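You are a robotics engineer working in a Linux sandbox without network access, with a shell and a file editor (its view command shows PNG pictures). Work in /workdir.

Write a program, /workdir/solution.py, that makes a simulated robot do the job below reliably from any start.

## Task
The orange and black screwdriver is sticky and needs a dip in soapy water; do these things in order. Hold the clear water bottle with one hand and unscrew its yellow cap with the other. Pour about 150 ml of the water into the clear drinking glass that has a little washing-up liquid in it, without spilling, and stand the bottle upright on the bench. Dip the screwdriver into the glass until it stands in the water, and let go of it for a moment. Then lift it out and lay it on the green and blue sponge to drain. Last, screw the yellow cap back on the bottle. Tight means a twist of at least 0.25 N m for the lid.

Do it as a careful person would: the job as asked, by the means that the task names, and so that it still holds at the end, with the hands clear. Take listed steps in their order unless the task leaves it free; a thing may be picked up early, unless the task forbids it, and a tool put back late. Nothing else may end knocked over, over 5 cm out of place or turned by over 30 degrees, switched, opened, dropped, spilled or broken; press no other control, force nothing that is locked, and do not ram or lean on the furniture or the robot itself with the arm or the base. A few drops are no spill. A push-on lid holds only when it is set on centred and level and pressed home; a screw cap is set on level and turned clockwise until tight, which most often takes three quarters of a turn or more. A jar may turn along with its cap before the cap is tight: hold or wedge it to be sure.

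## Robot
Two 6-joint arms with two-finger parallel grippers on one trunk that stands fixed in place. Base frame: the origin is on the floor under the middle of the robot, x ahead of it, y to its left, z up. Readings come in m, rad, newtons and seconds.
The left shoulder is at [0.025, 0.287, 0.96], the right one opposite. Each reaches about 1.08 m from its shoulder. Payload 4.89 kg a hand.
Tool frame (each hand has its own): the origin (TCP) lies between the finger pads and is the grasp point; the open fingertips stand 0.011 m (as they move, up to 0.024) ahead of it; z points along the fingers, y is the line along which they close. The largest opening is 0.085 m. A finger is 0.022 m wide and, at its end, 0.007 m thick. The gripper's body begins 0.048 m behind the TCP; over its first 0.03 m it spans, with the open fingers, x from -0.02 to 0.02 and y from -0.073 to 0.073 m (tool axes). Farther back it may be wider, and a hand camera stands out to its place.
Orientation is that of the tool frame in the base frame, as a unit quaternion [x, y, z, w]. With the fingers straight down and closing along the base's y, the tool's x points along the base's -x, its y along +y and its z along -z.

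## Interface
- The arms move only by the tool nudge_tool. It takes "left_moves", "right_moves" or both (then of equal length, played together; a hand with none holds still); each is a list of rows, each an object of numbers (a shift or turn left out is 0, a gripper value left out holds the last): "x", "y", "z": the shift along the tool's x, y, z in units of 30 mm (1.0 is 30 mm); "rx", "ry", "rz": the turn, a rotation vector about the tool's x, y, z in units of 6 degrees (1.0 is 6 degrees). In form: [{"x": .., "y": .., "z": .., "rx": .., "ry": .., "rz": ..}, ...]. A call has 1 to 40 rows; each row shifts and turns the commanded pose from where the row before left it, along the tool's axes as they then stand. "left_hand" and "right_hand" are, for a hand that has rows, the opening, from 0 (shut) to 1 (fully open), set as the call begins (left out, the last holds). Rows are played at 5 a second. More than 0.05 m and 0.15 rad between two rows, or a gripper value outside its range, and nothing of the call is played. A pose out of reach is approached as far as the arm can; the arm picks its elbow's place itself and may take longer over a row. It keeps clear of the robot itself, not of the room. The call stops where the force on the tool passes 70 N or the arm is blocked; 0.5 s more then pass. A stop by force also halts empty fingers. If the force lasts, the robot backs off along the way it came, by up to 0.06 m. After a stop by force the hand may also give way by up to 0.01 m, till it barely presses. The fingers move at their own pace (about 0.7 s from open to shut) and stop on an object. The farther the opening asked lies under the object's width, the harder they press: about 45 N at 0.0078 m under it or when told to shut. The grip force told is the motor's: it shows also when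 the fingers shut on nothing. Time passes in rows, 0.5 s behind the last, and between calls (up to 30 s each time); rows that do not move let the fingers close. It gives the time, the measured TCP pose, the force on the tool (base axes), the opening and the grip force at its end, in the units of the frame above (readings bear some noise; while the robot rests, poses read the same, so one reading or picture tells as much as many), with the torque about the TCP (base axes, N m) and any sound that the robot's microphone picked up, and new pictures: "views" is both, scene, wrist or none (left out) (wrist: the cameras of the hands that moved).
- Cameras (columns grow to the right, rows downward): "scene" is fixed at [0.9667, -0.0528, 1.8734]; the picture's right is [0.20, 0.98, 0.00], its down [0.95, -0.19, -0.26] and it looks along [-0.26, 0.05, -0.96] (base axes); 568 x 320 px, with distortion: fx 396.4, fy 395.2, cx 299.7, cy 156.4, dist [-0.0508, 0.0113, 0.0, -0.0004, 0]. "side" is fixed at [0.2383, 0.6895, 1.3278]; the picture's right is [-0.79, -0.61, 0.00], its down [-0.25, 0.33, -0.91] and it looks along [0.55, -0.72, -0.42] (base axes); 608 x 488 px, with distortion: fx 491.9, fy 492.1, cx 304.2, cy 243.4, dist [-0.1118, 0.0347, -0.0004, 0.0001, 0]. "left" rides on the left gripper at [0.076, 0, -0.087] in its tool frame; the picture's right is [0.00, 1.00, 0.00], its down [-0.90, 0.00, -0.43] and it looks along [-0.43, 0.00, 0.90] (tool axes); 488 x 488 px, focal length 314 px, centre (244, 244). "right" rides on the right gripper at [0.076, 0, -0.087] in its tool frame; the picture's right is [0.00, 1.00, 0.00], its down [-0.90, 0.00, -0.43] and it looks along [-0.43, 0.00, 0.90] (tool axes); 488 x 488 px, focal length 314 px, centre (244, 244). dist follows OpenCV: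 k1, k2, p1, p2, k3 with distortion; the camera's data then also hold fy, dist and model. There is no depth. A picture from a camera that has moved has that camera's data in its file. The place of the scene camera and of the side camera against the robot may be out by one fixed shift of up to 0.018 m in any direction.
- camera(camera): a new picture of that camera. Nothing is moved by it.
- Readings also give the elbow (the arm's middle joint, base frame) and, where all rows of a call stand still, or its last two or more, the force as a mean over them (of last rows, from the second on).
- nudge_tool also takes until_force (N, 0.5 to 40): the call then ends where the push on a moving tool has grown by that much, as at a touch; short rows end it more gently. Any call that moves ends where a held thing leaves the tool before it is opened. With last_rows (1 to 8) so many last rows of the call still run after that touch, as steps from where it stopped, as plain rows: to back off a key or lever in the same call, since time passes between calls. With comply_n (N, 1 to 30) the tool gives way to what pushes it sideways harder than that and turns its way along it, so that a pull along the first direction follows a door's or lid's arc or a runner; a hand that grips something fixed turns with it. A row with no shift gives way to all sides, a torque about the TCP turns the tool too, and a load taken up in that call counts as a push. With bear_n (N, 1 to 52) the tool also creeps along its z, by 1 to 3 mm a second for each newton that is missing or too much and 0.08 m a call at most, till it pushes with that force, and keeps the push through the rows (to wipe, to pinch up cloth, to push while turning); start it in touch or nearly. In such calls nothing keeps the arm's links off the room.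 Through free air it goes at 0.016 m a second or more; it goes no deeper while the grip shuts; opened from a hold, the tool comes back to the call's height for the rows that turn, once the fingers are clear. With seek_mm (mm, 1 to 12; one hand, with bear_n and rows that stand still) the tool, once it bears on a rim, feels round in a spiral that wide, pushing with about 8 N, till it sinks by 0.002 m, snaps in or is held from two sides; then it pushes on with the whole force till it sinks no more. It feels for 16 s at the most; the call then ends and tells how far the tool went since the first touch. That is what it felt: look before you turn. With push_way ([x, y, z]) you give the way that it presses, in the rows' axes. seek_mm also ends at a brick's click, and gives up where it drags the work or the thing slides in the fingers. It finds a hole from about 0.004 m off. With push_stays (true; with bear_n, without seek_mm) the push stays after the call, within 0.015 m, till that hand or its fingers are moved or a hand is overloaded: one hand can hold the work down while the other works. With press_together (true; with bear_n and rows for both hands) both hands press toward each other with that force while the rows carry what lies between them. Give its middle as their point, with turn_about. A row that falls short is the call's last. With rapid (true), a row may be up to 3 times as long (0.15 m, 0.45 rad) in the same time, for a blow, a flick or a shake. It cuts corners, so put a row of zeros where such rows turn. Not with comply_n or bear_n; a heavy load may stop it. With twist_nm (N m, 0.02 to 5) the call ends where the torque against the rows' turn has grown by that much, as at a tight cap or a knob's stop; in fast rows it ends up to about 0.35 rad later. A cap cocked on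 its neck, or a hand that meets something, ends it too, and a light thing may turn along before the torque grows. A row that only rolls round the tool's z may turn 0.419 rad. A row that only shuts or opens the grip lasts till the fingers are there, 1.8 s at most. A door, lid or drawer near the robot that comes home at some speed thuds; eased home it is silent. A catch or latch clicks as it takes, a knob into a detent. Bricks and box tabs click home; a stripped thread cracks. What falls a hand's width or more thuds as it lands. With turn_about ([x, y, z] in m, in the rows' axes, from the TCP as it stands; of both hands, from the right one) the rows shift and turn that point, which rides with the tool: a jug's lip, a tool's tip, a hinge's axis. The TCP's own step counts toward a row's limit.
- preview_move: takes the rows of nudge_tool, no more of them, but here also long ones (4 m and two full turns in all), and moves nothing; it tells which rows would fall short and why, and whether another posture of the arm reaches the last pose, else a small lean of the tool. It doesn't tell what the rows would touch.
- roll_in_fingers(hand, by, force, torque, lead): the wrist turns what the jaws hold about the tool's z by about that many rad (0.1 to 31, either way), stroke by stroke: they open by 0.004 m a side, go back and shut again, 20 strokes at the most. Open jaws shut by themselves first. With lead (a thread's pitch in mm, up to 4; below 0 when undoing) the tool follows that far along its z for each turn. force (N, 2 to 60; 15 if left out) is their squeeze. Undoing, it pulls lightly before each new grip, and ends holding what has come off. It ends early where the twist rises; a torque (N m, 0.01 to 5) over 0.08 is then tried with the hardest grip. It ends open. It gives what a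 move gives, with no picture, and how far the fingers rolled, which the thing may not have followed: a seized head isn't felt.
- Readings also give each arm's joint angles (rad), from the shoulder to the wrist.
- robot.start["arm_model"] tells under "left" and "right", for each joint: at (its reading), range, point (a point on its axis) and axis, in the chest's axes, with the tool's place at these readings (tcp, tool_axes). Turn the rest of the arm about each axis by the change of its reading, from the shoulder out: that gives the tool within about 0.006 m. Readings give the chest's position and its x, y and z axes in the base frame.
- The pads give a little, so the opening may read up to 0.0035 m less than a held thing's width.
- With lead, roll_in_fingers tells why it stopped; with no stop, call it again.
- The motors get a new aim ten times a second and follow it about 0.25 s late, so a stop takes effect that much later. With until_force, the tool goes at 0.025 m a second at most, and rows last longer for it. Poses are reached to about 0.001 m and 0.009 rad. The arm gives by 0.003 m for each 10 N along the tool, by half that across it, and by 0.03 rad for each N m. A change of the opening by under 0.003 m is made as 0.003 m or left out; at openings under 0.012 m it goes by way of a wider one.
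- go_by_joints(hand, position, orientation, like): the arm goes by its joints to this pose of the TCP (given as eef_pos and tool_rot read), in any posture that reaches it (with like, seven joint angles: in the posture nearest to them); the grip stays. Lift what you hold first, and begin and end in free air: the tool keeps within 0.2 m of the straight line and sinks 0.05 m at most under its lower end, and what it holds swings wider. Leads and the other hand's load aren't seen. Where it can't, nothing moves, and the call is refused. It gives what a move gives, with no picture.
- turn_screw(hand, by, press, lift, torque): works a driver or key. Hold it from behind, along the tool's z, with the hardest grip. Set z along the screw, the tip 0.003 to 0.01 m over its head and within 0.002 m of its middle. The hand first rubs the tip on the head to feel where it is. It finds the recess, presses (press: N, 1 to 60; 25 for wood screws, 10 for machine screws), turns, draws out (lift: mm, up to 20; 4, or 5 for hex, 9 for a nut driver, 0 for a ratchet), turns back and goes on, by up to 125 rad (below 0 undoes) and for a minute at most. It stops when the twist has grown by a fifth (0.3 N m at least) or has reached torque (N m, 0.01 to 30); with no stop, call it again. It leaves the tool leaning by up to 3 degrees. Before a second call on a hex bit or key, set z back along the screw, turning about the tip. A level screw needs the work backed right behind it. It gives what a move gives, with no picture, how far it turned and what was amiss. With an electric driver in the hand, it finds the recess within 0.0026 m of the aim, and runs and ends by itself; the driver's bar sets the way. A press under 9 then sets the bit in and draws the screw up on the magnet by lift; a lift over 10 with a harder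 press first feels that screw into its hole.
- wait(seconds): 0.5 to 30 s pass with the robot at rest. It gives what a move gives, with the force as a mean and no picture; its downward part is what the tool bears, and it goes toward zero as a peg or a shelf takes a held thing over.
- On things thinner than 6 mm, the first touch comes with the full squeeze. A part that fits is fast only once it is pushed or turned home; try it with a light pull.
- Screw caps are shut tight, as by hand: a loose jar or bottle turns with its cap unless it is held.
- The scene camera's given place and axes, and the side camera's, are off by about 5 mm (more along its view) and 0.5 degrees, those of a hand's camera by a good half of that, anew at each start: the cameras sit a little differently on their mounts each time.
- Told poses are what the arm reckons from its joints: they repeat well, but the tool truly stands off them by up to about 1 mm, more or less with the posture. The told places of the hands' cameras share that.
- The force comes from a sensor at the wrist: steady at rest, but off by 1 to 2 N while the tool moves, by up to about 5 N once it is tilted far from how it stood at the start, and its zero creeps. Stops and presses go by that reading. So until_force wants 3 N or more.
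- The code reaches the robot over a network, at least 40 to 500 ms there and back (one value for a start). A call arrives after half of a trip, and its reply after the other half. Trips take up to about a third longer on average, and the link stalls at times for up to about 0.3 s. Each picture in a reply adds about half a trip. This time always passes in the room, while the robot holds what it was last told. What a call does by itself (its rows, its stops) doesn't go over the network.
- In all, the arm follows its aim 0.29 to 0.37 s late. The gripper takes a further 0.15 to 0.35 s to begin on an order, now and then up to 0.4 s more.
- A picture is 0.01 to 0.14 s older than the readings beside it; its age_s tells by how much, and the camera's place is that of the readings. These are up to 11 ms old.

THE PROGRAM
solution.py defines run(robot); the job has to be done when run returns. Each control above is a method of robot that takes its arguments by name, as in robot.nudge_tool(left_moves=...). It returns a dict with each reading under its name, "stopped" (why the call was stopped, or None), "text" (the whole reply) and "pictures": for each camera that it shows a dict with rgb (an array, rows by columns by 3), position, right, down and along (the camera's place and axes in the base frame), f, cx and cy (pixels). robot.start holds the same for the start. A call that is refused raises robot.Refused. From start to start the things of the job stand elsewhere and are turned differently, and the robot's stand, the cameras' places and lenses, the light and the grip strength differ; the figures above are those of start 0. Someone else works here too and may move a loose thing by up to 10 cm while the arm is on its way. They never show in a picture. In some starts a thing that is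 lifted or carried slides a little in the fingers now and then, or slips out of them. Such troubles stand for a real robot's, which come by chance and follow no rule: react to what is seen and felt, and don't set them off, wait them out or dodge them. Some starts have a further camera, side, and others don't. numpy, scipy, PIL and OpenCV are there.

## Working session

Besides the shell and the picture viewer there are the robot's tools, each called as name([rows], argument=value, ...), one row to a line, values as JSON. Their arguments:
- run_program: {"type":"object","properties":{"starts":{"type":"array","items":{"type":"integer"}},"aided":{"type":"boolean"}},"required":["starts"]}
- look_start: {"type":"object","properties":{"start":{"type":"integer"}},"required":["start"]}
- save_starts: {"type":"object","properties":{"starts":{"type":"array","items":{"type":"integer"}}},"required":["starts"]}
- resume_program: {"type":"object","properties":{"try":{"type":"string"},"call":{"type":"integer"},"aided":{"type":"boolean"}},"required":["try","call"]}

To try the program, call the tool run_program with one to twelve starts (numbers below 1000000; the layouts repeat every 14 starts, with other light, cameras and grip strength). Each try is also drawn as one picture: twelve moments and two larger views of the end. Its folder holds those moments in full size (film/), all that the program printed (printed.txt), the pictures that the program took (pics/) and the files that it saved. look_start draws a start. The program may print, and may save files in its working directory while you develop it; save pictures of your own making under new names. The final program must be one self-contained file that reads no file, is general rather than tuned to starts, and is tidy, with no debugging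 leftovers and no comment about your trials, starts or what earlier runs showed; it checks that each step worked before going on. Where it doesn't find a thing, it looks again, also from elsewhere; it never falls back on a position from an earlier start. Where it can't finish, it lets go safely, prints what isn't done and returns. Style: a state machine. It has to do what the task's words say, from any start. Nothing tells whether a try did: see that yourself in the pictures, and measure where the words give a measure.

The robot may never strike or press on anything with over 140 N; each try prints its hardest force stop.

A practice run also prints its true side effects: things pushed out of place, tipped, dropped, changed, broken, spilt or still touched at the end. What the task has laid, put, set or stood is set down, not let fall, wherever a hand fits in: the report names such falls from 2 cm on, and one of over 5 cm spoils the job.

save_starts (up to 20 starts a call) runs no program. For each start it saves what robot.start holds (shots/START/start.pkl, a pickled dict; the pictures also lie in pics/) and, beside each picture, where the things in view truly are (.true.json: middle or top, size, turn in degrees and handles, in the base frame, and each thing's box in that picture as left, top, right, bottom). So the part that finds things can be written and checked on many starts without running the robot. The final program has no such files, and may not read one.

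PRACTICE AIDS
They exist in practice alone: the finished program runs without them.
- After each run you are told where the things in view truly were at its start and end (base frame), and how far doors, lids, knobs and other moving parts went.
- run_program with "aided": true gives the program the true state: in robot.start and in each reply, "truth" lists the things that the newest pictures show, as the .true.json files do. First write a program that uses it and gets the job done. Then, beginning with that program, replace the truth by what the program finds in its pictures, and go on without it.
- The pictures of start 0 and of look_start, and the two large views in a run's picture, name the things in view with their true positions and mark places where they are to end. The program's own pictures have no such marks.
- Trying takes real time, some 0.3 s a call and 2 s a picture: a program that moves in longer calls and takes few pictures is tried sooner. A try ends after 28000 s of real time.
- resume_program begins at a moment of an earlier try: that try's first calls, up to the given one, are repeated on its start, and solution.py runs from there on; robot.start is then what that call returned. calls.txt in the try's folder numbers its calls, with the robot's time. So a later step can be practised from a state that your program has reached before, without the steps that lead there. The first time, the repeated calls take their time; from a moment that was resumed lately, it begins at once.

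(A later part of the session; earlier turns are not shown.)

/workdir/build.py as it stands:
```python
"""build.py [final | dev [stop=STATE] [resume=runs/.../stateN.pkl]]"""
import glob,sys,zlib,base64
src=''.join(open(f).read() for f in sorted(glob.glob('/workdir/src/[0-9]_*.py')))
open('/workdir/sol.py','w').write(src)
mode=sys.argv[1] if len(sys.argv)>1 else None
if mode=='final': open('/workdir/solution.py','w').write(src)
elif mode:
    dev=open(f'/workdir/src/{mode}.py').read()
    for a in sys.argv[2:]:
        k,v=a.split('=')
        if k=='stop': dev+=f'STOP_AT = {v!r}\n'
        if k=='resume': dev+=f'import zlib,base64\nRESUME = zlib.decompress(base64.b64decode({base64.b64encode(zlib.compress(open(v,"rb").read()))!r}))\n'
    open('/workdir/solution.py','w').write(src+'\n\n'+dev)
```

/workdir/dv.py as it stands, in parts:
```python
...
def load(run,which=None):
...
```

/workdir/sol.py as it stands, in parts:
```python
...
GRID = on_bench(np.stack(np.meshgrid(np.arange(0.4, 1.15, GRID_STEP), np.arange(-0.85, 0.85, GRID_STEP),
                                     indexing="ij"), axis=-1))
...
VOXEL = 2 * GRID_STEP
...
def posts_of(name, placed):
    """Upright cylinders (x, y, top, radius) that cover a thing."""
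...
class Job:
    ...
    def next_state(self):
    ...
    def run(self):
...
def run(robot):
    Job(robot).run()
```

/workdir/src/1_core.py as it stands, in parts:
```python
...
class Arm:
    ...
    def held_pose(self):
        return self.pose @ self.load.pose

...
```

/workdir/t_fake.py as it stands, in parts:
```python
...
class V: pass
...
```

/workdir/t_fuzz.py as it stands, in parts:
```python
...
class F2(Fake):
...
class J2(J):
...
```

```bash
cd /workdir && cat src/3_bench.py && cat t_fuzz.py
```

```text
# ---------------------------------------------------------------- the bench and the planner

VOXEL = 2 * GRID_STEP
Plan = namedtuple("Plan", "risk arm flipped path index balls")


def posts_of(name, placed):
    """Upright cylinders (x, y, top, radius) that cover a thing."""
    if name == "sponge":
        tops = apply(placed, np.array([[x, 0.0, SPONGE_SIZE[2]] for x in (-0.02, 0.02)]))
        return np.column_stack([tops, [0.038, 0.038]])
    profile = PROFILES[name]
    along = np.linspace(0, profile[-1, 0], math.ceil(profile[-1, 0] / 0.02) + 1)
    radii = np.interp(along, *profile.T)
    tops = apply(placed, np.outer(along, UP)) + np.outer(radii, UP) * length(level(placed[:3, 2]))
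    return np.column_stack([tops, radii])


def gaps_to_posts(balls, posts):
    beside = np.hypot(balls[..., 0, None] - posts[:, 0], balls[..., 1, None] - posts[:, 1]) - posts[:, 3]
    above = balls[..., 2, None] - posts[:, 2]
    outside = np.hypot(np.maximum(beside, 0), np.maximum(above, 0))
    return (outside + np.minimum(np.maximum(beside, above), 0)).min(axis=-1) - balls[..., 3]


def gaps_to_arms(balls, others):
    """The room that an arm's spheres have to the others, and its hand to its own forearm, less a margin."""
    gaps = gaps_between(balls, others)
    hand, forearm = balls[..., HAND_BALLS, None, :], balls[..., None, FOREARM_BALLS, :]
    own = length(hand[..., :3] - forearm[..., :3]) - hand[..., 3] - forearm[..., 3]
    gaps[..., HAND_BALLS] = np.minimum(gaps[..., HAND_BALLS], own.min(axis=-1))
    return gaps - 0.015


def hazard(gaps):
    """A cost for passing this close to something."""
    return np.where(gaps > -0.004, np.exp(-np.maximum(gaps, -0.004) / 0.008), math.inf)


def shunning(balls, others):
    """For each candidate's spheres, a bounded cost for coming close to the others."""
    return np.minimum(hazard(gaps_between(balls, others).min(axis=-1) - 0.015), 5.0)


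def safest(plans):
    return min((plan for plan in plans if plan is not None), key=lambda plan: plan.risk, default=None)


class Bench:
    """What stands where, and which ways that leaves open for an arm."""

    def __init__(self, rig):
        self.rig = rig
        self.things = {}
        self.edge = None
        self.room = None
        self.failures = [np.eye(4)]  # tool poses at which a step has gone wrong

    def chart(self, views):
        """Find the front edge, and how far each place is from the things that the job leaves alone."""
        self.edge = front_edge(views)
        heights = clutter_heights(views, self.things) * (GRID[..., 0] > self.edge + 0.015)
        heights = ndimage.maximum_filter(heights, 2)[1::2, 1::2]
        free = heights[..., None] < (np.arange(40) + 0.5) * VOXEL
        self.room = (ndimage.distance_transform_edt(free) - 0.5) * VOXEL

    @contextmanager
    def supposing(self, name, placed):
        """Plan as if the thing were in that pose, or with None as if it had been picked up."""
        before = dict(self.things)
        self.things.pop(name, None)
        if placed is not None:
            self.things[name] = placed
        try:
            yield
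        finally:
            self.things.clear()
            self.things.update(before)

    def spots(self, step=0.04):
        """Places on the front part of the bench."""
        return on_bench(list(itertools.product(self.edge + np.arange(0.055, 0.3, step), np.arange(-0.52, 0.5, step))))

    def gaps(self, balls, near=()):
        """The room round each sphere. The fingers and what they hold may touch what is named in near."""
        gaps = np.full(balls.shape[:-1], 1.0)
        if self.room is not None:
            cells = (balls[..., :3] - GRID[0, 0] - VOXEL / 4) / VOXEL
            gaps = ndimage.map_coordinates(self.room, np.moveaxis(cells, -1, 0), order=1, mode="nearest") - balls[..., 3]
        rooms = {name: gaps_to_posts(balls, posts_of(name, placed)) for name, placed in self.things.items()}
        rooms["bench"] = balls[..., 2] - balls[..., 3] - BENCH
        for name, room in rooms.items():
            part = slice(PAD_BALLS.start if name in near else None)
            gaps[..., part] = np.minimum(gaps[..., part], room[..., part])
        return gaps

    def plan(self, arm, flipped, paths, opening, load=None, near=(), others=None, costs=0.0):
        """The least risky of the paths, or None. Others are spheres to shun in place of the other arm."""
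        joints = arm.solve(paths, flipped)
        freedom = arm.freedom(joints).min(axis=1)
        jumps = np.abs(np.diff(joints, axis=1)).max(axis=(1, 2), initial=0)
        usable = np.flatnonzero((freedom > 0) & (jumps < 1.8) & np.isfinite(costs))
        if not len(usable):
            return None
        others = self.rig.other(arm).balls_now() if others is None else others
        balls = arm.balls(joints[usable], opening, load)
        gaps = np.minimum(self.gaps(balls, near), gaps_to_arms(balls, others))
        from_failures = np.abs((paths[usable, :, None] - self.failures) * [1, 1, 1, 6]).max(axis=(3, 4))
        risks = (hazard(gaps.min(axis=1)).sum(axis=1) + 2 * np.exp(-freedom[usable] / 0.01)
                 + 1.5 * (from_failures < 0.3).any(axis=1).sum(axis=1)
                 + 0.02 * np.abs(joints[usable, 0] - arm.joints).sum(axis=1)
                 + np.broadcast_to(costs, len(paths))[usable])
        best = np.argmin(risks)
        if math.isinf(risks[best]):
            return None
        return Plan(risks[best], arm, flipped, paths[usable[best]], usable[best], balls[best].reshape(-1, 4))

    def route(self, arm, goal, near=()):
        """Poses that lead to the goal: up and back as far as is needed, across, and down again."""
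        def detours(end):
            inward = unit(level(arm.base - place_of(end)))
            return moved(end, np.array([lift * UP + pull * inward for pull in (0, 0.12)
                                        for lift in (0, 0.05, 0.12, 0.24)]))

        ways = course(arm.pose, detours(arm.pose)[:, None], detours(goal)[None], goal).reshape(-1, 4, 4, 4)
        shares = np.concatenate([np.linspace(0, 1, 5)[1:], np.linspace(1, 2, 21)[1:], np.linspace(2, 3, 5)[1:]])
        blend = np.maximum(0, 1 - np.abs(shares[:, None] - np.arange(4)))
        joints = arm.solve(ways, arm.flipped)
        reachable = np.isfinite(joints).all(axis=(1, 2))
        turned, _ = arm.frames(blend @ joints[reachable])
        paths = moved(turned, blend @ place_of(ways[reachable]) - place_of(turned))
        joints = arm.solve(paths, arm.flipped)
        smooth = (arm.freedom(joints) > -0.005).all(axis=1) & (np.abs(np.diff(joints, axis=1)) < 0.7).all(axis=(1, 2))
        if not smooth.any():
            raise Setback(f"the {arm.name} hand cannot reach its goal")
        paths, balls = paths[smooth], arm.balls(joints[smooth], arm.opening, arm.load)

        def room_of(spheres):
            return np.minimum(self.gaps(spheres, near), gaps_to_arms(spheres, self.rig.other(arm).balls_now()))

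        gaps = room_of(balls)
        places = place_of(paths)
        steps = length(np.diff(places, axis=1, prepend=np.tile(place_of(arm.pose), (len(paths), 1, 1))))
        over_floor = 0.0 if arm.load is None else ramp(self.edge - places[..., 0], -0.06, -0.02)
        costs = (steps * (1 + 2 * over_floor) + 20 * (steps + 0.005) * np.exp(-gaps / 0.01).sum(axis=2)).sum(axis=1)
        best = np.argmin(costs)
        if (gaps[best] < np.minimum(room_of(arm.balls_now()), gaps[best, -1]).clip(max=0) - 0.004).any():
            raise Setback(f"there is no free way for the {arm.name} hand")
        return paths[best]


# Paths for each kind of move. Those named after a thing are poses of that thing, not of the tool.

HOLD_HEIGHT, CAP_GRIP_HEIGHT = 0.095, 0.0245
BOTTLE_LIFT, SLIDE_ROOM = 0.045, 0.025  # the carried bottle may slide down in the fingers
TIPPING_SLANT, ENTERING_LEAN, RESTING_LEAN, SPINS = 50 * DEG, 15 * DEG, 23 * DEG, 16
BOTTLE_GRIP = np.linalg.inv(pose(HOLD_HEIGHT * UP, AHEAD, UP))
CAP_GRIP = np.linalg.inv(pose(CAP_GRIP_HEIGHT * UP, -UP, AHEAD))


def spun(placed, angles):
    """The poses of a round thing turned about its own axis."""
    return placed @ pose(np.zeros(3), UP, heading(angles))


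def holding(poses, grip):
    """The tool's poses for a thing's poses."""
    return poses @ np.linalg.inv(grip)


def side_approach(tool):
    """The hand comes in high, so that its camera looks down on the bottle's neck."""
    return course(raised(backed(tool, 0.13), 0.15), raised(backed(tool, 0.055), 0.1), tool)


def cap_approach(place):
    """From above, with half a turn on the way, so that the camera sees the place from both sides."""
    yaws = around(8)[:, None] + np.array([0, 0.5, 1, 1]) * math.pi
    heights = CAP_GRIP_HEIGHT + np.array([0.06, 0.06, 0.06, 0.0])
    return pose(place + np.outer(heights, UP), -UP, heading(yaws))


def slanted(place, yaws, slant):
    """Tool poses that point down and, by the slant, toward the yaws; the camera is on that side."""
    return pose(place, np.sin(slant) * heading(yaws) - np.cos(slant) * UP, heading(yaws))


def upright_slant(grip):
    """The slant of the tool at which a cap in this grip is upright."""
    return math.atan2(grip[0, 2], -grip[2, 2])


def cap_pick(placed):
    """Paths to the cap, and their costs. One that is not upright is best taken at a slant, to be tipped."""
    axis, middle = placed[:3, 2], cap_middle(placed)
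    yaws, aside = (around(12), 0.006) if abs(axis[2]) > 0.5 else (bearing(-axis)[None], -0.006)
    tools, costs = backed(slanted(middle, yaws, 0.0), CAP_GRIP_HEIGHT - CAP_HEIGHT / 2), 0.0
    if axis[2] < 0.5:
        tipping = backed(slanted(middle, yaws, TIPPING_SLANT), 0.021)
        tools = np.concatenate([tools, moved(tipping, aside * tipping[:, :3, 0])])
        costs = np.repeat([3.0, 0.0], len(yaws))
    return course(backed(tools, 0.12), backed(tools, 0.035), tools), costs


def cap_onto(places, yaws, grip):
    """Tool paths that set the cap down, tipped if it was taken at a slant; last, the way to take it again."""
    slant = (upright_slant(grip) + math.pi / 4) % (math.pi / 2) - math.pi / 4
    tools = slanted(places[:, None], yaws, slant)
    held = tools @ grip
    resting = cap_lying(place_of(tools), held[..., :3, 2])
    tools = moved(tools, place_of(resting - held))
    again = slanted(cap_middle(resting), yaws, TIPPING_SLANT * (resting[..., 2, 2:3] < 0.5))
    return course(raised(tools, 0.07), tools, backed(again, 0.03)).reshape(-1, 3, 4, 4)


def driver_grips():
    """Ways to hold the handle such that the fingertips clear what it lies on, each with a cost."""
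    for along, tilt, side in itertools.product((0.052, 0.066), np.array([-45, -25, 0, 25, 45]) * DEG, (1, -1)):
        way = np.array([math.cos(tilt), 0.0, math.sin(tilt)])
        depth = FINGERTIP - (HANDLE_RADIUS - 0.003 - FINGER_WIDTH / 2 * abs(math.sin(tilt))) / math.cos(tilt)
        cost = 0.8 * tilt ** 2 + 20 * abs(along - DRIVER_BALANCE)
        yield cost, np.linalg.inv(pose(along * UP - depth * way, way, side * UP))


def driver_in_glass(glass, lean):
    """Standing on its tip and leaning by that angle, toward each side in turn."""
    sides = heading(around(12))
    axes = -math.cos(lean) * UP - math.sin(lean) * sides
    tips = place_of(glass) + GLASS_FLOOR * UP - 0.057 * lean * sides
    return axis_pose(tips - DRIVER_LENGTH * axes, axes)


def driver_into(glass):
    """Tip first down to the floor, leaning nearly as it will when it rests on the rim."""
    standing = spun(driver_in_glass(glass, ENTERING_LEAN)[:, None], around(SPINS)).reshape(-1, 4, 4)
    return course(backed(standing, 0.135), backed(standing, 0.06), standing)


def driver_onto(places, yaws):
    """Level, with its balance over the place; first aside, from where the hand's camera sees the place."""
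    resting = lying(places[:, None] + (HANDLE_RADIUS - 0.002) * UP, yaws, DRIVER_BALANCE + 0.014).reshape(-1, 4, 4)
    aside = moved(resting, np.array([0.07, -0.07])[:, None, None] * resting[:, :3, 1] + 0.11 * UP)
    return course(aside, raised(resting, 0.035), resting).reshape(-1, 3, 4, 4)


def bottle_pouring(glass, way, side, tilts):
    """The bottle leaning toward way by each of the tilts, its lip as low over the glass as is safe."""
    tilts = np.asarray(tilts, float)[:, None]
    short = 0.005 + 0.11 * ramp(-tilts, -FIRST_TILT, 0.0)
    along = np.linspace(-SLIDE_ROOM, MOUTH, 60)
    back, bulge = along - MOUTH, np.interp(along, *BOTTLE.T) - LIP_RADIUS
    ahead, up = back * np.sin(tilts) + bulge * np.cos(tilts), back * np.cos(tilts) - bulge * np.sin(tilts)
    floor = BOTTLE_LIFT - SLIDE_ROOM + (GLASS_RIM - 0.008) * ramp(ahead - short, -GLASS_RADIUS - 0.025, -GLASS_RADIUS - 0.012)
    lips = place_of(glass) - short * way + (floor - up).max(axis=1, keepdims=True) * UP
    axes, undersides = np.sin(tilts) * way + np.cos(tilts) * UP, np.cos(tilts) * way - np.sin(tilts) * UP
    return pose(lips - MOUTH * axes - LIP_RADIUS * undersides, axes, side * np.cross(UP, way))


def viewpoints(target, distance, pitches):
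    """Tool poses from which the hand's camera looks at the target, from all round, either way up."""
    yaws, pitches, ups = (each.ravel()[:, None] for each in np.meshgrid(around(24), pitches, (1, -1)))
    alongs = heading(yaws[:, 0]) * np.cos(pitches) - np.sin(pitches) * UP
    mount = pose(CAMERA_PLACE, np.array([-math.sin(CAMERA_TILT), 0.0, math.cos(CAMERA_TILT)]), AHEAD)
    return holding(pose(target - distance * alongs, alongs, ups * UP), mount), alongs


def bottle_capacity(tilts):
    """How much the bottle keeps at each tilt."""
    along = np.arange(0.002, MOUTH, 0.002)[:, None]
    radii, across = np.interp(along, *BOTTLE.T) - 0.001, np.arange(-0.032, 0.032, 0.0005)
    cells = 2 * np.sqrt(np.maximum(radii ** 2 - across ** 2, 0)) * 0.002 * 0.0005 * 1e6
    return np.array([cells[(along - MOUTH) * math.cos(tilt) < (across - LIP_RADIUS) * math.sin(tilt)].sum()
                     for tilt in tilts])


def glass_volume(surface):
    """How much the glass holds between the soap's level and that height."""
    low, high = np.interp([SOAP_LEVEL, surface], *GLASS_INSIDE.T)
    return 1e6 * math.pi * (surface - SOAP_LEVEL) * (low ** 2 + low * high + high ** 2) / 3


"""t_fuzz.py seeds.. : dry runs with injected troubles"""
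from t_fake import *
from multiprocessing import Pool
def free_place(j,name,make,rng,near):
    for k in range(400):
        Q=make(on_bench(near[:2]+rng.normal(size=2)*(0.02+k*0.001))); b=posts_of(name,Q); b[:,2]=BENCH+0.005
        if min([gaps_to_posts(b,posts_of(m,R)).min() for m,R in list(j.things.items())+[(a.load.name,a.held_pose()) for a in j.rig.arms if a.load and a.load.name!=name] if m!=name])>0.01 and b[:,0].min()>j.bench.edge+0.02 and np.abs(b[:,1]+0.02).max()<0.62:
            if (ndimage.map_coordinates(j.bench.room,((b[:,:3]-GRID[0,0])/VOXEL).T,order=1,mode='nearest')-b[:,3]).min()>0.003: return Q
    return Q
class F2(Fake):
    def nudge_tool(s,**k):
        j,rng=s.job,s.rng; h='left' if 'left_moves' in k else 'right'; rows=k[h+'_moves']; A=getattr(j.rig,h)
        if len(rows)>3 and j.bench.room is not None:
            if A.load and A.load.name!='bottle' and rng.random()<s.p['drop']:
                super().nudge_tool(**{h+'_moves':rows[:rng.integers(1,len(rows))]}); s.arms[h].opening=0.0; n=A.load.name; p=place_of(s.arms[h].pose)
                if n=='cap': ax=[UP,UP,-UP,heading(rng.uniform(0,7))][rng.integers(4)]; j.world[n]=free_place(j,n,lambda q:cap_lying(q,ax),rng,p)
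                else: j.world[n]=free_place(j,n,lambda q:lying(q+0.015*UP,rng.uniform(0,7),0.05),rng,p); j.true_rest='bench'
                j.events.append(f'drop {n} {place_of(j.world[n])[:2].round(2)} {j.world[n][2,2]:.0f}'); return s.reply('left')
            if 'until_force' not in k and rng.random()<s.p['stop']:
                super().nudge_tool(**{h+'_moves':rows[:rng.integers(1,len(rows))]}); j.events.append('stop '+j.next_state().name); return s.reply('force')
        return super().nudge_tool(**k)
    def roll_in_fingers(s,hand,by,**k):
        r=super().roll_in_fingers(hand,by,**k); u=s.rng.random()
        if u<s.p['roll']: r['stopped']=None; s.job.events.append('roll none')
        elif u<2*s.p['roll'] and by>0: r['fingers rolled']=1.0; s.job.events.append('jam')
        return r
class J2(J):
    def search(s):
        s.overview()
        for n in list(s.missing):
            if n in s.world: s.things[n]=s.world.pop(n)
            del s.missing[n]
    def spot(s,n,views):
        if s.rng.random()<s.p['spot']:
            s.missing[n]=s.things[n]; s.events.append(f'unseen {n} '+s.next_state().name)
            if n!='glass' and s.driver_rest=='bench' and s.rng.random()<0.7:
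                P=s.things[n]; s.world[n]=free_place(s,n,lambda q:moved(P,level(q-place_of(P))),s.rng,place_of(P)+heading(s.rng.uniform(0,7))*0.07); s.events[-1]+=f' {place_of(s.world[n])[:2].round(2)}'
            raise Setback('unseen')
        return super().spot(n,views)
    def inspect(s,*a,**k): return s.rng.random()>s.p['spot']
    def unmoved(s,*a): return s.rng.random()>s.p['spot']/4
    def grasp(s,arm,name,width,opening):
        s.rig.robot.width=width if s.rng.random()>s.p['spot'] else 0.0; return Job.grasp(s,arm,name,width,opening)
def one2(seed,verbose=False):
    st=seed%14; f=F2(st); j=J2(f); j.st=st; j.seed=0; f.job=j; f.rng=j.rng=np.random.default_rng(seed); j.world={}; j.events=[]
    f.p=j.p=dict(drop=0.1,stop=0.015,roll=0.08,spot=0.04)
    j.eyes.view=lambda c:V(); j.eyes.correct=lambda *a:None
    sol.water_level=lambda b,a,g,k:(j.surface if j.holder.held_pose()[2,2]>0.33 else j.surface+0.0105)
    out=io.StringIO(); err=''
    with contextlib.redirect_stdout(sys.stdout if verbose else out):
        try: j.run()
        except Exception: err=traceback.format_exc()[-700:]
    L=out.getvalue().strip().split('\n')
    if j.clear and not err and L[-1].startswith('Done'): return None
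    return f'{seed} {j.events}\n   '+' | '.join(l.strip().replace('setback: ','') for l in L[-6:])+err
if __name__=='__main__':
    if len(sys.argv)==2: print(one2(int(sys.argv[1]),True))
    else:
        R=Pool(4).map(one2,range(int(sys.argv[1]),int(sys.argv[2])),1); print(sum(r is None for r in R),'ok of',len(R)); print(*[r for r in R if r],sep='\n')
```

```bash
cd /workdir && export OMP_NUM_THREADS=1 && cat t_fake.py && python3 build.py && for s in 4 12 38 24; do (timeout 500 python3 t_fuzz.py $s > v/fz$s.txt 2>&1 &) ; done; sleep 100; tail -n 30 v/fz4.txt
```

```text
"""kinematic dry run: t_fake.py [-v] [-p seed] layouts..."""
import sol,io,contextlib,traceback
from dv import *
class Refused(Exception): pass
class Fake:
    Refused=Refused
    def __init__(s,st):
        s.start=pickle.load(open(f'shots/{st}/start.pkl','rb')); s.arms={h:Arm(h,s.start) for h in('left','right')}; s.t=0; s.width=0; s.mingap=(9,''); s.job=None
    def reply(s,stopped=None):
        r={'stopped':stopped}
        for h,a in s.arms.items():
            r.update({h+'_eef_pos':place_of(a.pose),h+'_tool_rot':Rotation.from_matrix(a.pose[:3,:3]).as_quat(),h+'_joint angles':np.insert(a.joints,2,0),h+'_grip_width':a.opening,h+'_wrist_force':[0,0,0],h+'_ft_torque':[0,0,0]})
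        return r
    def nudge_tool(s,**k):
        for h,a in s.arms.items():
            if h+'_hand' in k: a.opening=k[h+'_hand']*0.085 or s.width
            rows=k.get(h+'_moves',[]); assert len(rows)<=40
            for r in rows:
                d=np.array([r.get(n,0) for n in 'xyz'])*0.03; w=np.array([r.get('r'+n,0) for n in 'xyz'])*6*DEG
                assert length(d)<=0.05 and length(w)<=0.15,(d,w)
                D=np.eye(4); D[:3,:3]=Rotation.from_rotvec(w).as_matrix(); D[:3,3]=d
                q=a.solve(a.pose@D,a.flipped)
                if not np.isfinite(q).all() or np.abs(q-a.joints).max()>1 or (q<a.limits[:,0]).any() or (q>a.limits[:,1]).any(): return s.reply()
                a.pose=a.pose@D; a.joints=q; s.t+=0.2
        s.t+=0.8
        return s.reply()
    def wait(s,seconds): s.t+=seconds; return s.reply()
    def go_by_joints(s,hand,position,orientation,like):
        a=s.arms[hand]; a.joints=np.delete(like,2); a.flipped=a.joints[4]<0; a.pose=a.frames(a.joints)[0]; s.t+=6; return s.reply()
    def roll_in_fingers(s,hand,by,**k):
        s.arms[hand].opening=0.0316; return dict(s.reply('it has come off rose to the torque'),**{'fingers rolled':4.2})
class V: pass
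class J(Job):
    def survey(s):
        for a in s.rig.arms: s.park(a)
        S=pickle.load(open(sorted(glob.glob(survey_run(s.st)+'/state*.pkl'))[-1],'rb')); T=truth(s.st)
        s.things.update(S['things']); s.bench.chart([v for v,m in load(survey_run(s.st))[-5:-1]])
        for n in s.things: s.things[n]=true_pose(n,T[KEY[n]])
        s.things['driver']=moved(s.things['driver'],(BENCH+HANDLE_RADIUS-s.things['driver'][2,3])*UP)
        if s.seed:
            rng=np.random.default_rng(s.seed*100+s.st); n=list(s.things)[(s.seed+s.st)%4]; P=s.things.pop(n)
            for _ in range(200):
                Q=moved(P,heading(rng.uniform(0,7))*rng.uniform(0.05,0.1)); po=posts_of(n,Q); b=po.copy(); b[:,2]=BENCH+0.005; b=b[:6] if n=='driver' else b
                if s.bench.gaps(np.vstack([b]*1)+[0,0,0.0,0],['bench']).min()>-9 and min(gaps_to_posts(b,posts_of(m,R)).min() for m,R in s.things.items())>0.025 and b[:,0].min()>s.bench.edge+0.03 and np.abs(b[:,1]+0.02).max()<0.6:
                    cells=(b[:,:3]-GRID[0,0])/VOXEL
                    if (ndimage.map_coordinates(s.bench.room,cells.T,order=1,mode='nearest')-b[:,3]).min()>0.01: P=Q; break
            s.things[n]=P; s.note=f'{n}->{place_of(P)[:2].round(2)}'
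    def glance(s): pass
    def spot(s,n,views):
        if n=='driver' and s.driver_rest=='glass':
            a=s.things[n][:3,2]; l=-unit(level(a)); ax=-math.cos(24*DEG)*UP-math.sin(24*DEG)*l
            if a[2]<-0.95: s.things[n]=axis_pose(place_of(s.things['glass'])+GLASS_FLOOR*UP-0.024*l-DRIVER_LENGTH*ax,ax)
        return s.things[n]
    def inspect(s,*a,**k): return True
    def inspect_bottle(s): pass
    def unmoved(s,*a): return True
    def sight_neck(s): return s.holder.held_pose()
    def grasp(s,arm,name,width,opening): s.rig.robot.width=width; return super().grasp(arm,name,width,opening)
    def set_down(s,arm,goal,way=-UP,force=4): s.rig.follow(arm,goal)
def one(st,seed,verbose):
    f=Fake(st); j=J(f); j.st=st; j.seed=seed; j.note=''
    j.eyes.view=lambda c:V(); j.eyes.correct=lambda *a:None
    sol.water_level=lambda b,a,g,k:(j.surface if j.holder.held_pose()[2,2]>0.33 else j.surface+0.0105)
    risks=[]; op=Bench.plan
    og=j.go
    def go(arm,goal,flipped=None,near=()):
        og(arm,goal,flipped,near)
        if verbose: print(f'   go {arm.name} {"F" if arm.flipped else "P"}',place_of(goal),'z',goal[:3,2].round(2),'x',goal[:3,0].round(2))
    j.go=go
    opl=j.plan
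    def plan(*a,**k):
        try: p=opl(*a,**k)
        except Setback:
            if verbose and not getattr(j,'told',0):
                j.told=1; print('  why',{n:place_of(P)[:2] for n,P in j.things.items()})
                for fl in (False,True): why(j.bench,a[0],fl,a[1],a[2],a[0].load,k.get('near',()),k.get('others'))
            raise
        risks.append(f'{j.next_state().name[:4]}{p.risk:.1f}'); return p
    j.plan=plan
    opt=j.plan_transfer
    def pt(rest,goal):
        t=opt(rest,goal)
        if j.next_state() is State.TAKE_DRIVER: risks.append(f'[{goal[:2]} '+(f'{t.pick.arm.name[0]}{"F" if t.pick.flipped else "P"} b{math.degrees(math.asin(t.grip[2,2])):.0f}{"+" if t.grip[0,2]>0 else "-"} {t.pick.risk:.1f}+{t.place.risk:.1f}]' if t else 'None]'))
        return t
    j.plan_transfer=pt
    out=io.StringIO(); t0=time.time()
    with contextlib.redirect_stdout(sys.stdout if verbose else out):
        try: j.run()
        except Exception: print('setback',traceback.format_exc()[-900:])
    L=out.getvalue().split('\n')
    print(st,j.note,'OK' if j.clear else 'FAIL',f't{f.t:.0f} cpu{time.time()-t0:.0f}',' '.join(risks),*[f'\n    {L[i-1]} {l}' for i,l in enumerate(L) if 'setback' in l or 'Error' in l or 'File' in l][:6])
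if __name__=='__main__':
    a=sys.argv[1:]; v='-v' in a; a=[x for x in a if x!='-v']; seed=0
    if a and a[0]=='-p': seed=int(a[1]); a=a[2:]
    for st in map(int,a or range(14)): one(st,seed,v)
TAKE_DRIVER
DIP
TAKE_DRIVER
  setback: the driver slipped out of the fingers
SEARCH
TAKE_DRIVER
  setback: there is no room to take the screwdriver
HOLD_BOTTLE
STAND_BOTTLE
TAKE_DRIVER
  setback: there is no room to take the screwdriver
HOLD_BOTTLE
STAND_BOTTLE
  setback: the left hand fell short (force)
STAND_BOTTLE
TAKE_DRIVER
  setback: there is no room to take the screwdriver
HOLD_BOTTLE
STAND_BOTTLE
TAKE_DRIVER
  setback: there is no room to take the screwdriver
HOLD_BOTTLE
STAND_BOTTLE
TAKE_DRIVER
  setback: there is no room to take the screwdriver
HOLD_BOTTLE
STAND_BOTTLE
Not done: laying the screwdriver on the sponge; screwing the cap on; clearing the hands.
4 ['drop driver [ 0.88 -0.18] -0', 'stop STAND_BOTTLE']
   
```

```bash
cd /workdir && cat src/1_core.py
```

```text
"""Pour water into a glass of soap, dip a screwdriver in it, drain it on a sponge, recap the bottle.

The file has five parts: geometry, the robot, sight, a model of the bench with a planner on it,
and the state machine that does the job. Lengths are in m, angles in rad, volumes in ml.
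"""
import copy
import itertools
import math
from collections import Counter, namedtuple
from contextlib import contextmanager, suppress
from enum import Enum

import cv2
import numpy as np
from scipy import ndimage
from scipy.spatial.transform import Rotation, Slerp

BENCH = 0.75
UP = np.array([0.0, 0.0, 1.0])
AHEAD = np.array([1.0, 0.0, 0.0])
DEG = math.pi / 180
NO_BALLS = np.array([[0.0, 0.0, -9.0, 0.0]])

# The things are round: each is a table of (distance along its axis, radius there).
BOTTLE = np.array([[0, .026], [.008, .032], [.136, .032], [.19, .013], [.193, .017], [.2, .017],
                   [.203, .014], [.213, .0135]])
RING = np.array([[.197, .0156], [.2015, .0156]])
LABEL = np.array([[.061, .031], [.109, .031]])
CAP = np.array([[0, .0158], [.0115, .0157], [.013, .0143]])
HANDLE = np.array([[0, .007], [.003, .0125], [.008, .0157], [.018, .0162], [.05, .0153], [.07, .0139],
                   [.081, .0125], [.095, .0127], [.101, .011], [.104, .007]])
DRIVER = np.vstack([HANDLE, [[.106, .003], [.204, .003]]])
GLASS_INSIDE = np.array([[.011, .029], [.11, .0335]])
MOUTH, LIP_RADIUS, CAP_SEAT, CAP_HEIGHT, THREAD_RISE = 0.213, 0.012, 0.203, 0.013, 0.0025
DRIVER_LENGTH, HANDLE_RADIUS, DRIVER_BALANCE, LYING_SLOPE = 0.204, 0.016, 0.058, 0.045
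HANDLE_BANDS = (0.019, 0.0805)  # the handle is black between these, orange outside
GLASS_RIM, GLASS_RADIUS, GLASS_FLOOR, SOAP_LEVEL = 0.11, 0.035, 0.011, 0.018
SPONGE_SIZE = (0.092, 0.0625, 0.032)
GLASS = np.array([[0, GLASS_RADIUS - 0.003], [GLASS_RIM, GLASS_RADIUS + 0.001]])
PROFILES = {"bottle": BOTTLE, "cap": CAP, "driver": DRIVER, "glass": GLASS}

WANTED, TIGHTENING_TORQUE, LEAST_TURN = 150.0, 0.45, 3.0
FIRST_TILT, LAST_TILT = 45 * DEG, 106 * DEG


class Setback(Exception):
    """A step did not work; the state machine decides what to do next."""


# ---------------------------------------------------------------- geometry

def dot(a, b):
    return np.sum(a * b, axis=-1, keepdims=True)


def length(v):
    return np.linalg.norm(v, axis=-1)


def unit(v):
    return v / np.maximum(length(v), 1e-9)[..., None]


def heading(angle):
    angle = np.asarray(angle, float)
    return np.stack([np.cos(angle), np.sin(angle), np.zeros_like(angle)], axis=-1)


def bearing(v):
    return np.arctan2(v[..., 1], v[..., 0])


def level(v):
    return v * [1.0, 1.0, 0.0]


def on_bench(xy, height=0.0):
    xy = np.asarray(xy, float)[..., :2]
    return np.concatenate([xy, np.full_like(xy[..., :1], BENCH + height)], axis=-1)


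def around(count):
    return np.arange(count) * 2 * math.pi / count


def ramp(value, low, high):
    return np.clip((value - low) / (high - low), 0.0, 1.0)


def pose(position, z, x):
    """4x4 poses with their z along z and their x as near to x as can be."""
    position, z, x = np.broadcast_arrays(position, z, x)
    z = unit(z)
    x = unit(x - dot(x, z) * z)
    poses = np.zeros(z.shape[:-1] + (4, 4))
    poses[..., :3, :] = np.stack([x, np.cross(z, x), z, position], axis=-1)
    poses[..., 3, 3] = 1.0
    return poses


def place_of(poses):
    return poses[..., :3, 3]


def moved(poses, shift):
    return pose(place_of(poses) + shift, poses[..., :3, 2], poses[..., :3, 0])


def raised(poses, height):
    return moved(poses, height * UP)


def backed(poses, distance):
    return moved(poses, -distance * poses[..., :3, 2])


def apply(poses, points):
    return points @ np.swapaxes(poses[..., :3, :3], -1, -2) + poses[..., None, :3, 3]


def course(*poses):
    """Key poses, for one candidate or for many, stacked into paths."""
    return np.stack(np.broadcast_arrays(*poses), axis=-3)


def strides(poses):
    """The shifts and the turns between successive poses."""
    turns = Rotation.from_matrix(poses[:, :3, :3])
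    return length(np.diff(place_of(poses), axis=0)), (turns[:-1].inv() * turns[1:]).magnitude()


def resample(poses, step, turn, ease=1):
    """The path in strides no longer than step and turn, speeding up and down over ease strides."""
    shifts, turns = strides(poses)
    marks = np.concatenate([[0], np.cumsum(np.maximum(shifts / step, turns / turn) + 1e-6)])
    for count in itertools.count(1):
        index = np.arange(count)
        weights = np.minimum(1.0, np.minimum(index + 1, count - index) / ease)
        if weights.sum() >= marks[-1]:
            break
    at = np.minimum(np.concatenate([[0], np.cumsum(weights)]) * marks[-1] / weights.sum(), marks[-1])
    axes = Slerp(marks, Rotation.from_matrix(poses[:, :3, :3]))(at).as_matrix()
    places = np.stack([np.interp(at, marks, column) for column in place_of(poses).T], axis=-1)
    return pose(places, axes[:, :, 2], axes[:, :, 0])


def axis_pose(origin, axis):
    """A pose for a round thing: its z is the thing's axis."""
    return pose(origin, axis, np.where(np.abs(axis[..., 2:]) < 0.9, UP, AHEAD))


def balls_along(profile, spacing=0.018):
    """Spheres (x, y, z, radius) on the z axis that stand in for a round thing."""
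    inset = 0.6 * profile[0, 1]
    span = profile[-1, 0] - inset
    along = inset + np.linspace(0, span, max(1, round(span / spacing)))
    return np.column_stack([0 * along, 0 * along, along, np.interp(along, *profile.T) + 0.002])


def carried(poses, balls):
    places = apply(poses, balls[..., :3])
    return np.concatenate([places, np.broadcast_to(balls[..., 3:], places.shape[:-1] + (1,))], axis=-1)


def gaps_between(balls, others):
    """The gap from each of the spheres to the nearest of the others."""
    a, b = balls[..., :3], others[:, :3]
    squares = dot(a, a) - 2 * a @ b.T + dot(b, b).T
    return (np.sqrt(np.maximum(squares, 0)) - others[:, 3]).min(axis=-1) - balls[..., 3]


# ---------------------------------------------------------------- the robot

UPPER_ARM, FOREARM, WRIST_SIDE, WRIST_LINK, HAND_LENGTH = 0.425, 0.392, 0.134, 0.1, 0.242
FULL_OPENING, FINGERTIP, FINGER_WIDTH = 0.085, 0.023, 0.022
CAMERA_PLACE, CAMERA_TILT = np.array([0.076, 0.0, -0.0875]), math.asin(0.43)
# Among an arm's spheres: the forearm, the hand with what it holds, and the finger pads with what they hold.
FOREARM_BALLS, HAND_BALLS, PAD_BALLS = slice(5, 11), slice(16, None), slice(27, None)

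Load = namedtuple("Load", "name pose width")  # a held thing, its pose in the tool frame


def hand_balls(opening):
    """Spheres that cover the gripper and its camera, in the tool frame; the pads come last."""
    shut, half = 1 - opening / FULL_OPENING, opening / 2
    knuckle = np.array([0, 0.055 - 0.005 * shut, -0.085 + 0.022 * shut, 0.018])
    finger = np.array([0, half + 0.015, -0.045 + 0.018 * shut, 0.016])
    pads = [[0, half + 0.002, z + 0.012 * shut, 0.01] for z in (-0.014, 0.002)]
    body = [[0, 0, -0.135, .042], [0, 0, -0.095, .04], [0.085, 0, -0.1, .027], [0.055, 0, -0.115, .015],
            [-0.043, 0, -0.1, .024]]
    sides = np.array([knuckle, (knuckle + finger) / 2, finger, *pads])
    return np.vstack([body, np.stack([sides, sides * [1, -1, 1, 1]], axis=1).reshape(-1, 4)])


class Arm:
    """Kinematics, shape and latest readings of one arm.

    Each tool pose has two wrist postures: the plain one suits work from above, the flipped one
    keeps the wrist high when the hand is level.
    """

    def __init__(self, name, start):
        model = start["arm_model"][name]
        self.name = name
        self.side = 1.0 if name == "left" else -1.0
        self.base = np.add(start["chest position"], model["point"][0])
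        self.limits = np.delete(np.array(model["range"]), 2, axis=0)
        self.load = None
        self.read(start)

    def read(self, reply):
        axes = Rotation.from_quat(reply[self.name + "_tool_rot"]).as_matrix()
        self.pose = pose(np.array(reply[self.name + "_eef_pos"]), axes[:, 2], axes[:, 0])
        self.joints = np.delete(reply[self.name + "_joint angles"], 2)
        self.flipped = bool(self.joints[4] < 0)
        self.opening = reply[self.name + "_grip_width"]
        self.force = np.array(reply[self.name + "_wrist_force"])

    def holds(self, name):
        return self.load is not None and self.load.name == name

    def held_pose(self):
        return self.pose @ self.load.pose

    def note_grip(self, placed):
        """Record how the held thing sits in the fingers, given its pose in the base frame."""
        local = np.linalg.inv(self.pose) @ placed
        self.load = self.load._replace(pose=axis_pose(place_of(local), local[:3, 2]))

    def home(self, flipped):
        """A pose well above the bench on the arm's own side."""
        place = np.array([0.62 if flipped else 0.52, 0.44 * self.side, 1.17])
        return pose(place, AHEAD - 0.5 * UP, UP) if flipped else pose(place, -UP, -AHEAD)

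    def _plane(self, swing):
        return heading(-self.side * swing), heading(-self.side * (swing + math.pi / 2))

    def solve(self, poses, flipped):
        """Joint angles for the poses, NaN where they are out of reach."""
        x, y, z = (poses[..., :3, i] for i in range(3))
        wrist = place_of(poses) - HAND_LENGTH * z - self.base
        sign = -1.0 if flipped else 1.0
        with np.errstate(invalid="ignore"):
            swing = -self.side * bearing(wrist) - np.arcsin(WRIST_SIDE / length(level(wrist)))
            out, inward = self._plane(swing)
            pitch = np.arctan2(-sign * dot(z, out)[..., 0], -sign * z[..., 2])
            link = np.cos(pitch)[..., None] * out - np.sin(pitch)[..., None] * UP
            end = wrist - WRIST_LINK * link
            far, high = dot(end, out)[..., 0], end[..., 2]
            elbow = np.arccos((far ** 2 + high ** 2 - UPPER_ARM ** 2 - FOREARM ** 2) / (2 * UPPER_ARM * FOREARM))
            shoulder = np.arctan2(far, high) - np.arctan2(FOREARM * np.sin(elbow), UPPER_ARM + FOREARM * np.cos(elbow))
            middle = self.limits[3].mean()
            bend = (shoulder + elbow - pitch - middle + math.pi) % (2 * math.pi) + middle - math.pi
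            yaw = sign * np.arccos(np.clip(dot(z, inward)[..., 0], -1, 1))
            roll = np.arctan2(-self.side * dot(y, link), -dot(x, link))[..., 0]
        return np.stack([swing, shoulder, elbow, bend, yaw, roll], axis=-1)

    def frames(self, joints):
        """The tool's poses, and spheres that cover the links and the wrist."""
        _, shoulder, elbow, bend, yaw, roll = (joints[..., i, None] for i in range(6))
        out, inward = self._plane(joints[..., 0])
        pitch = shoulder + elbow - bend
        knee = self.base + UPPER_ARM * (np.sin(shoulder) * out + np.cos(shoulder) * UP)
        end = knee + FOREARM * (np.sin(shoulder + elbow) * out + np.cos(shoulder + elbow) * UP)
        link = np.cos(pitch) * out - np.sin(pitch) * UP
        z = np.cos(yaw) * inward - np.sin(yaw) * (np.sin(pitch) * out + np.cos(pitch) * UP)
        x = self.side * np.sin(roll) * np.cross(z, link) - np.cos(roll) * link
        corner = end + WRIST_SIDE * inward
        wrist = corner + WRIST_LINK * link
        places = ([self.base + part * (knee - self.base) + WRIST_SIDE * inward for part in (0.4, 0.7, 1.0)]
                  + [knee + part * (end - knee) for part in (0, 0.2, 0.37, 0.54, 0.7, 0.85, 1.0)]
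                  + [end + 0.065 * inward, corner - 0.015 * link, corner + 0.045 * link,
                     wrist - 0.015 * z, wrist + 0.03 * z, wrist + 0.07 * z])
        radii = np.array([.06, .06, .075, .068, .05, .047, .047, .047, .047, .058, .045, .05, .045, .05, .045, .043])
        places = np.stack(places, axis=-2)
        balls = np.concatenate([places, np.broadcast_to(radii[:, None], places.shape[:-1] + (1,))], axis=-1)
        return pose(wrist + HAND_LENGTH * z, z, x), balls

    def balls(self, joints, opening, load):
        """Spheres for links, wrist, hand and held thing, in this order."""
        tool, links = self.frames(joints)
        parts = [links, carried(tool, hand_balls(opening))]
        if load is not None:
            parts.append(carried(tool @ load.pose, balls_along(PROFILES[load.name])))
        return np.concatenate(parts, axis=-2)

    def balls_now(self):
        return self.balls(self.joints, self.opening, self.load)

    def freedom(self, joints):
        """How far the joints are from their ends and from singular postures, scaled like a gap."""
        to_ends = np.minimum(joints - self.limits[:, 0], self.limits[:, 1] - joints).min(axis=-1)
        return np.minimum.reduce([0.15 * (to_ends - 0.03), 0.1 * (joints[..., 2] - 0.2),
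                                  0.1 * (np.abs(np.sin(joints[..., 4])) - 0.15)])


class Dropped(Setback):
    """A held thing has left the fingers."""

    def __init__(self, name):
        super().__init__(f"the {name} slipped out of the fingers")
        self.name = name


class Rig:
    """The robot's controls, in terms of poses."""

    def __init__(self, robot):
        self.robot = robot
        self.left, self.right = self.arms = Arm("left", robot.start), Arm("right", robot.start)

    def other(self, arm):
        return self.left if arm is self.right else self.right

    def call(self, control, **arguments):
        try:
            reply = getattr(self.robot, control)(**arguments)
        except self.robot.Refused as refusal:
            raise Setback(f"{control} was refused: {refusal}") from refusal
        for arm in self.arms:
            arm.read(reply)
        for arm in self.arms:
            if arm.load is not None and arm.opening < 0.6 * arm.load.width:
                name, arm.load = arm.load.name, None
                raise Dropped(name)
        return reply

    def follow(self, arm, poses, step=0.035, turn=0.12, touch=None):
        """Move through the poses. With touch (N), stop at that push and tell whether it came."""
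        path = np.concatenate([arm.pose[None], np.reshape(poses, (-1, 4, 4))])
        path = resample(path, step, turn, ease=1 if touch else 3)[1:]
        options = {"until_force": touch} if touch else {}
        while len(path):
            batch, path = path[:38], path[38:]
            stops = resample(np.stack([arm.pose, batch[0]]), 0.045, 0.14)[:-1]
            steps = np.concatenate([stops, batch])
            steps = np.linalg.inv(steps[:-1]) @ steps[1:]
            numbers = np.hstack([place_of(steps) / 0.03, Rotation.from_matrix(steps[:, :3, :3]).as_rotvec() / (6 * DEG)])
            rows = [dict(zip(("x", "y", "z", "rx", "ry", "rz"), row)) for row in numbers.round(5).tolist()]
            reply = self.call("nudge_tool", **{arm.name + "_moves": rows}, **options)
            if reply["stopped"] and touch:
                return True
            shift, twist = strides(np.stack([arm.pose, batch[-1]]))
            if reply["stopped"] or shift[0] > 0.012 or twist[0] > 0.06:
                raise Setback(f"the {arm.name} hand fell short ({reply['stopped'] or 'out of reach'})")
        return False

    def fingers(self, arm, opening):
        self.call("nudge_tool", **{arm.name + "_moves": [{"x": 0}], arm.name + "_hand": min(1.0, opening / FULL_OPENING)})

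    def release(self, arm, opening):
        arm.load = None
        self.fingers(arm, opening)
        if arm.opening < opening - 0.008:
            self.wait(1.0)

    def wait(self, seconds):
        self.call("wait", seconds=seconds)

    def change_posture(self, arm, flipped):
        goal = arm.home(flipped)
        self.call("go_by_joints", hand=arm.name, position=place_of(goal).tolist(),
                  orientation=Rotation.from_matrix(goal[:3, :3]).as_quat().tolist(),
                  like=np.insert(arm.solve(goal, flipped), 2, 0.0).tolist())
        if arm.flipped != flipped:
            raise Setback(f"the {arm.name} wrist did not change its posture")

    def picture(self, camera):
        return self.robot.camera(camera=camera)["pictures"][camera]
```

```bash
cd /workdir && export OMP_NUM_THREADS=1 && cat > t_fz2.py <<'E'
"""t_fz2.py seeds: run the fuzz until the first 'no room' setback, pickle the state and draw it"""
from t_fuzz import *
class Stop(BaseException): pass
def upto(seed):
    st=seed%14; f=F2(st); j=J2(f); j.st=st; j.seed=0; f.job=j; f.rng=j.rng=np.random.default_rng(seed); j.world={}; j.events=[]
    f.p=j.p=dict(drop=0.1,stop=0.015,roll=0.08,spot=0.04)
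    j.eyes.view=lambda c:V(); j.eyes.correct=lambda *a:None
    sol.water_level=lambda b,a,g,k:(j.surface if j.holder.held_pose()[2,2]>0.33 else j.surface+0.0105)
    rec=j.recover; n=[0]
    def recover(sb):
        if 'no room' in str(sb):
            n[0]+=1
            if n[0]==2: raise Stop
        rec(sb)
    j.recover=recover
    with contextlib.redirect_stdout(io.StringIO()):
        try: j.run()
        except Stop: pass
    S=dict(things=dict(j.things),room=j.bench.room,edge=j.bench.edge,rest=j.driver_rest,dipped=j.dipped,st=st,arms={a.name:(a.pose,a.joints,a.flipped,a.opening,a.load) for a in j.rig.arms})
    pickle.dump(S,open(f'v/fz{seed}.pkl','wb'))
    im=np.full((350,700,3),255,np.uint8); px=lambda p:(int(350-p[1]*500),int(350-(p[0]-0.45)*500))
    R=j.bench.room
    for i in range(R.shape[0]):
        for k in range(R.shape[1]):
            h=(R[i,k]<0).sum()
            if h: cv2.circle(im,px(GRID[0,0]+np.array([i,k,0])*VOXEL),3,(200-5*int(h),)*3,-1)
    col=dict(bottle=(255,0,0),cap=(0,200,200),glass=(255,200,0),sponge=(0,200,0),driver=(0,100,255))
    T=dict(j.things); T.update({a.load.name:a.held_pose() for a in j.rig.arms if a.load})
    for n_,P in T.items():
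        for q in posts_of(n_,P): cv2.circle(im,px(q),int(q[3]*500)+1,col[n_],1)
    cv2.line(im,px([j.bench.edge,0.7]),px([j.bench.edge,-0.7]),(0,0,0)); cv2.putText(im,f'{seed} {j.next_state().name}',(5,20),0,0.6,(0,0,0))
    return im
if __name__=='__main__':
    I=Pool(4).map(upto,[int(a) for a in sys.argv[1:]],1)
    while len(I)%2: I.append(I[0]*0)
    cv2.imwrite('v/fz.png',np.vstack([np.hstack(I[i:i+2]) for i in range(0,len(I),2)]))
E
time python3 t_fz2.py 4 12 38 24 35 44
```

```text
real	0m36.992s
user	1m10.025s
sys	0m0.472s
```

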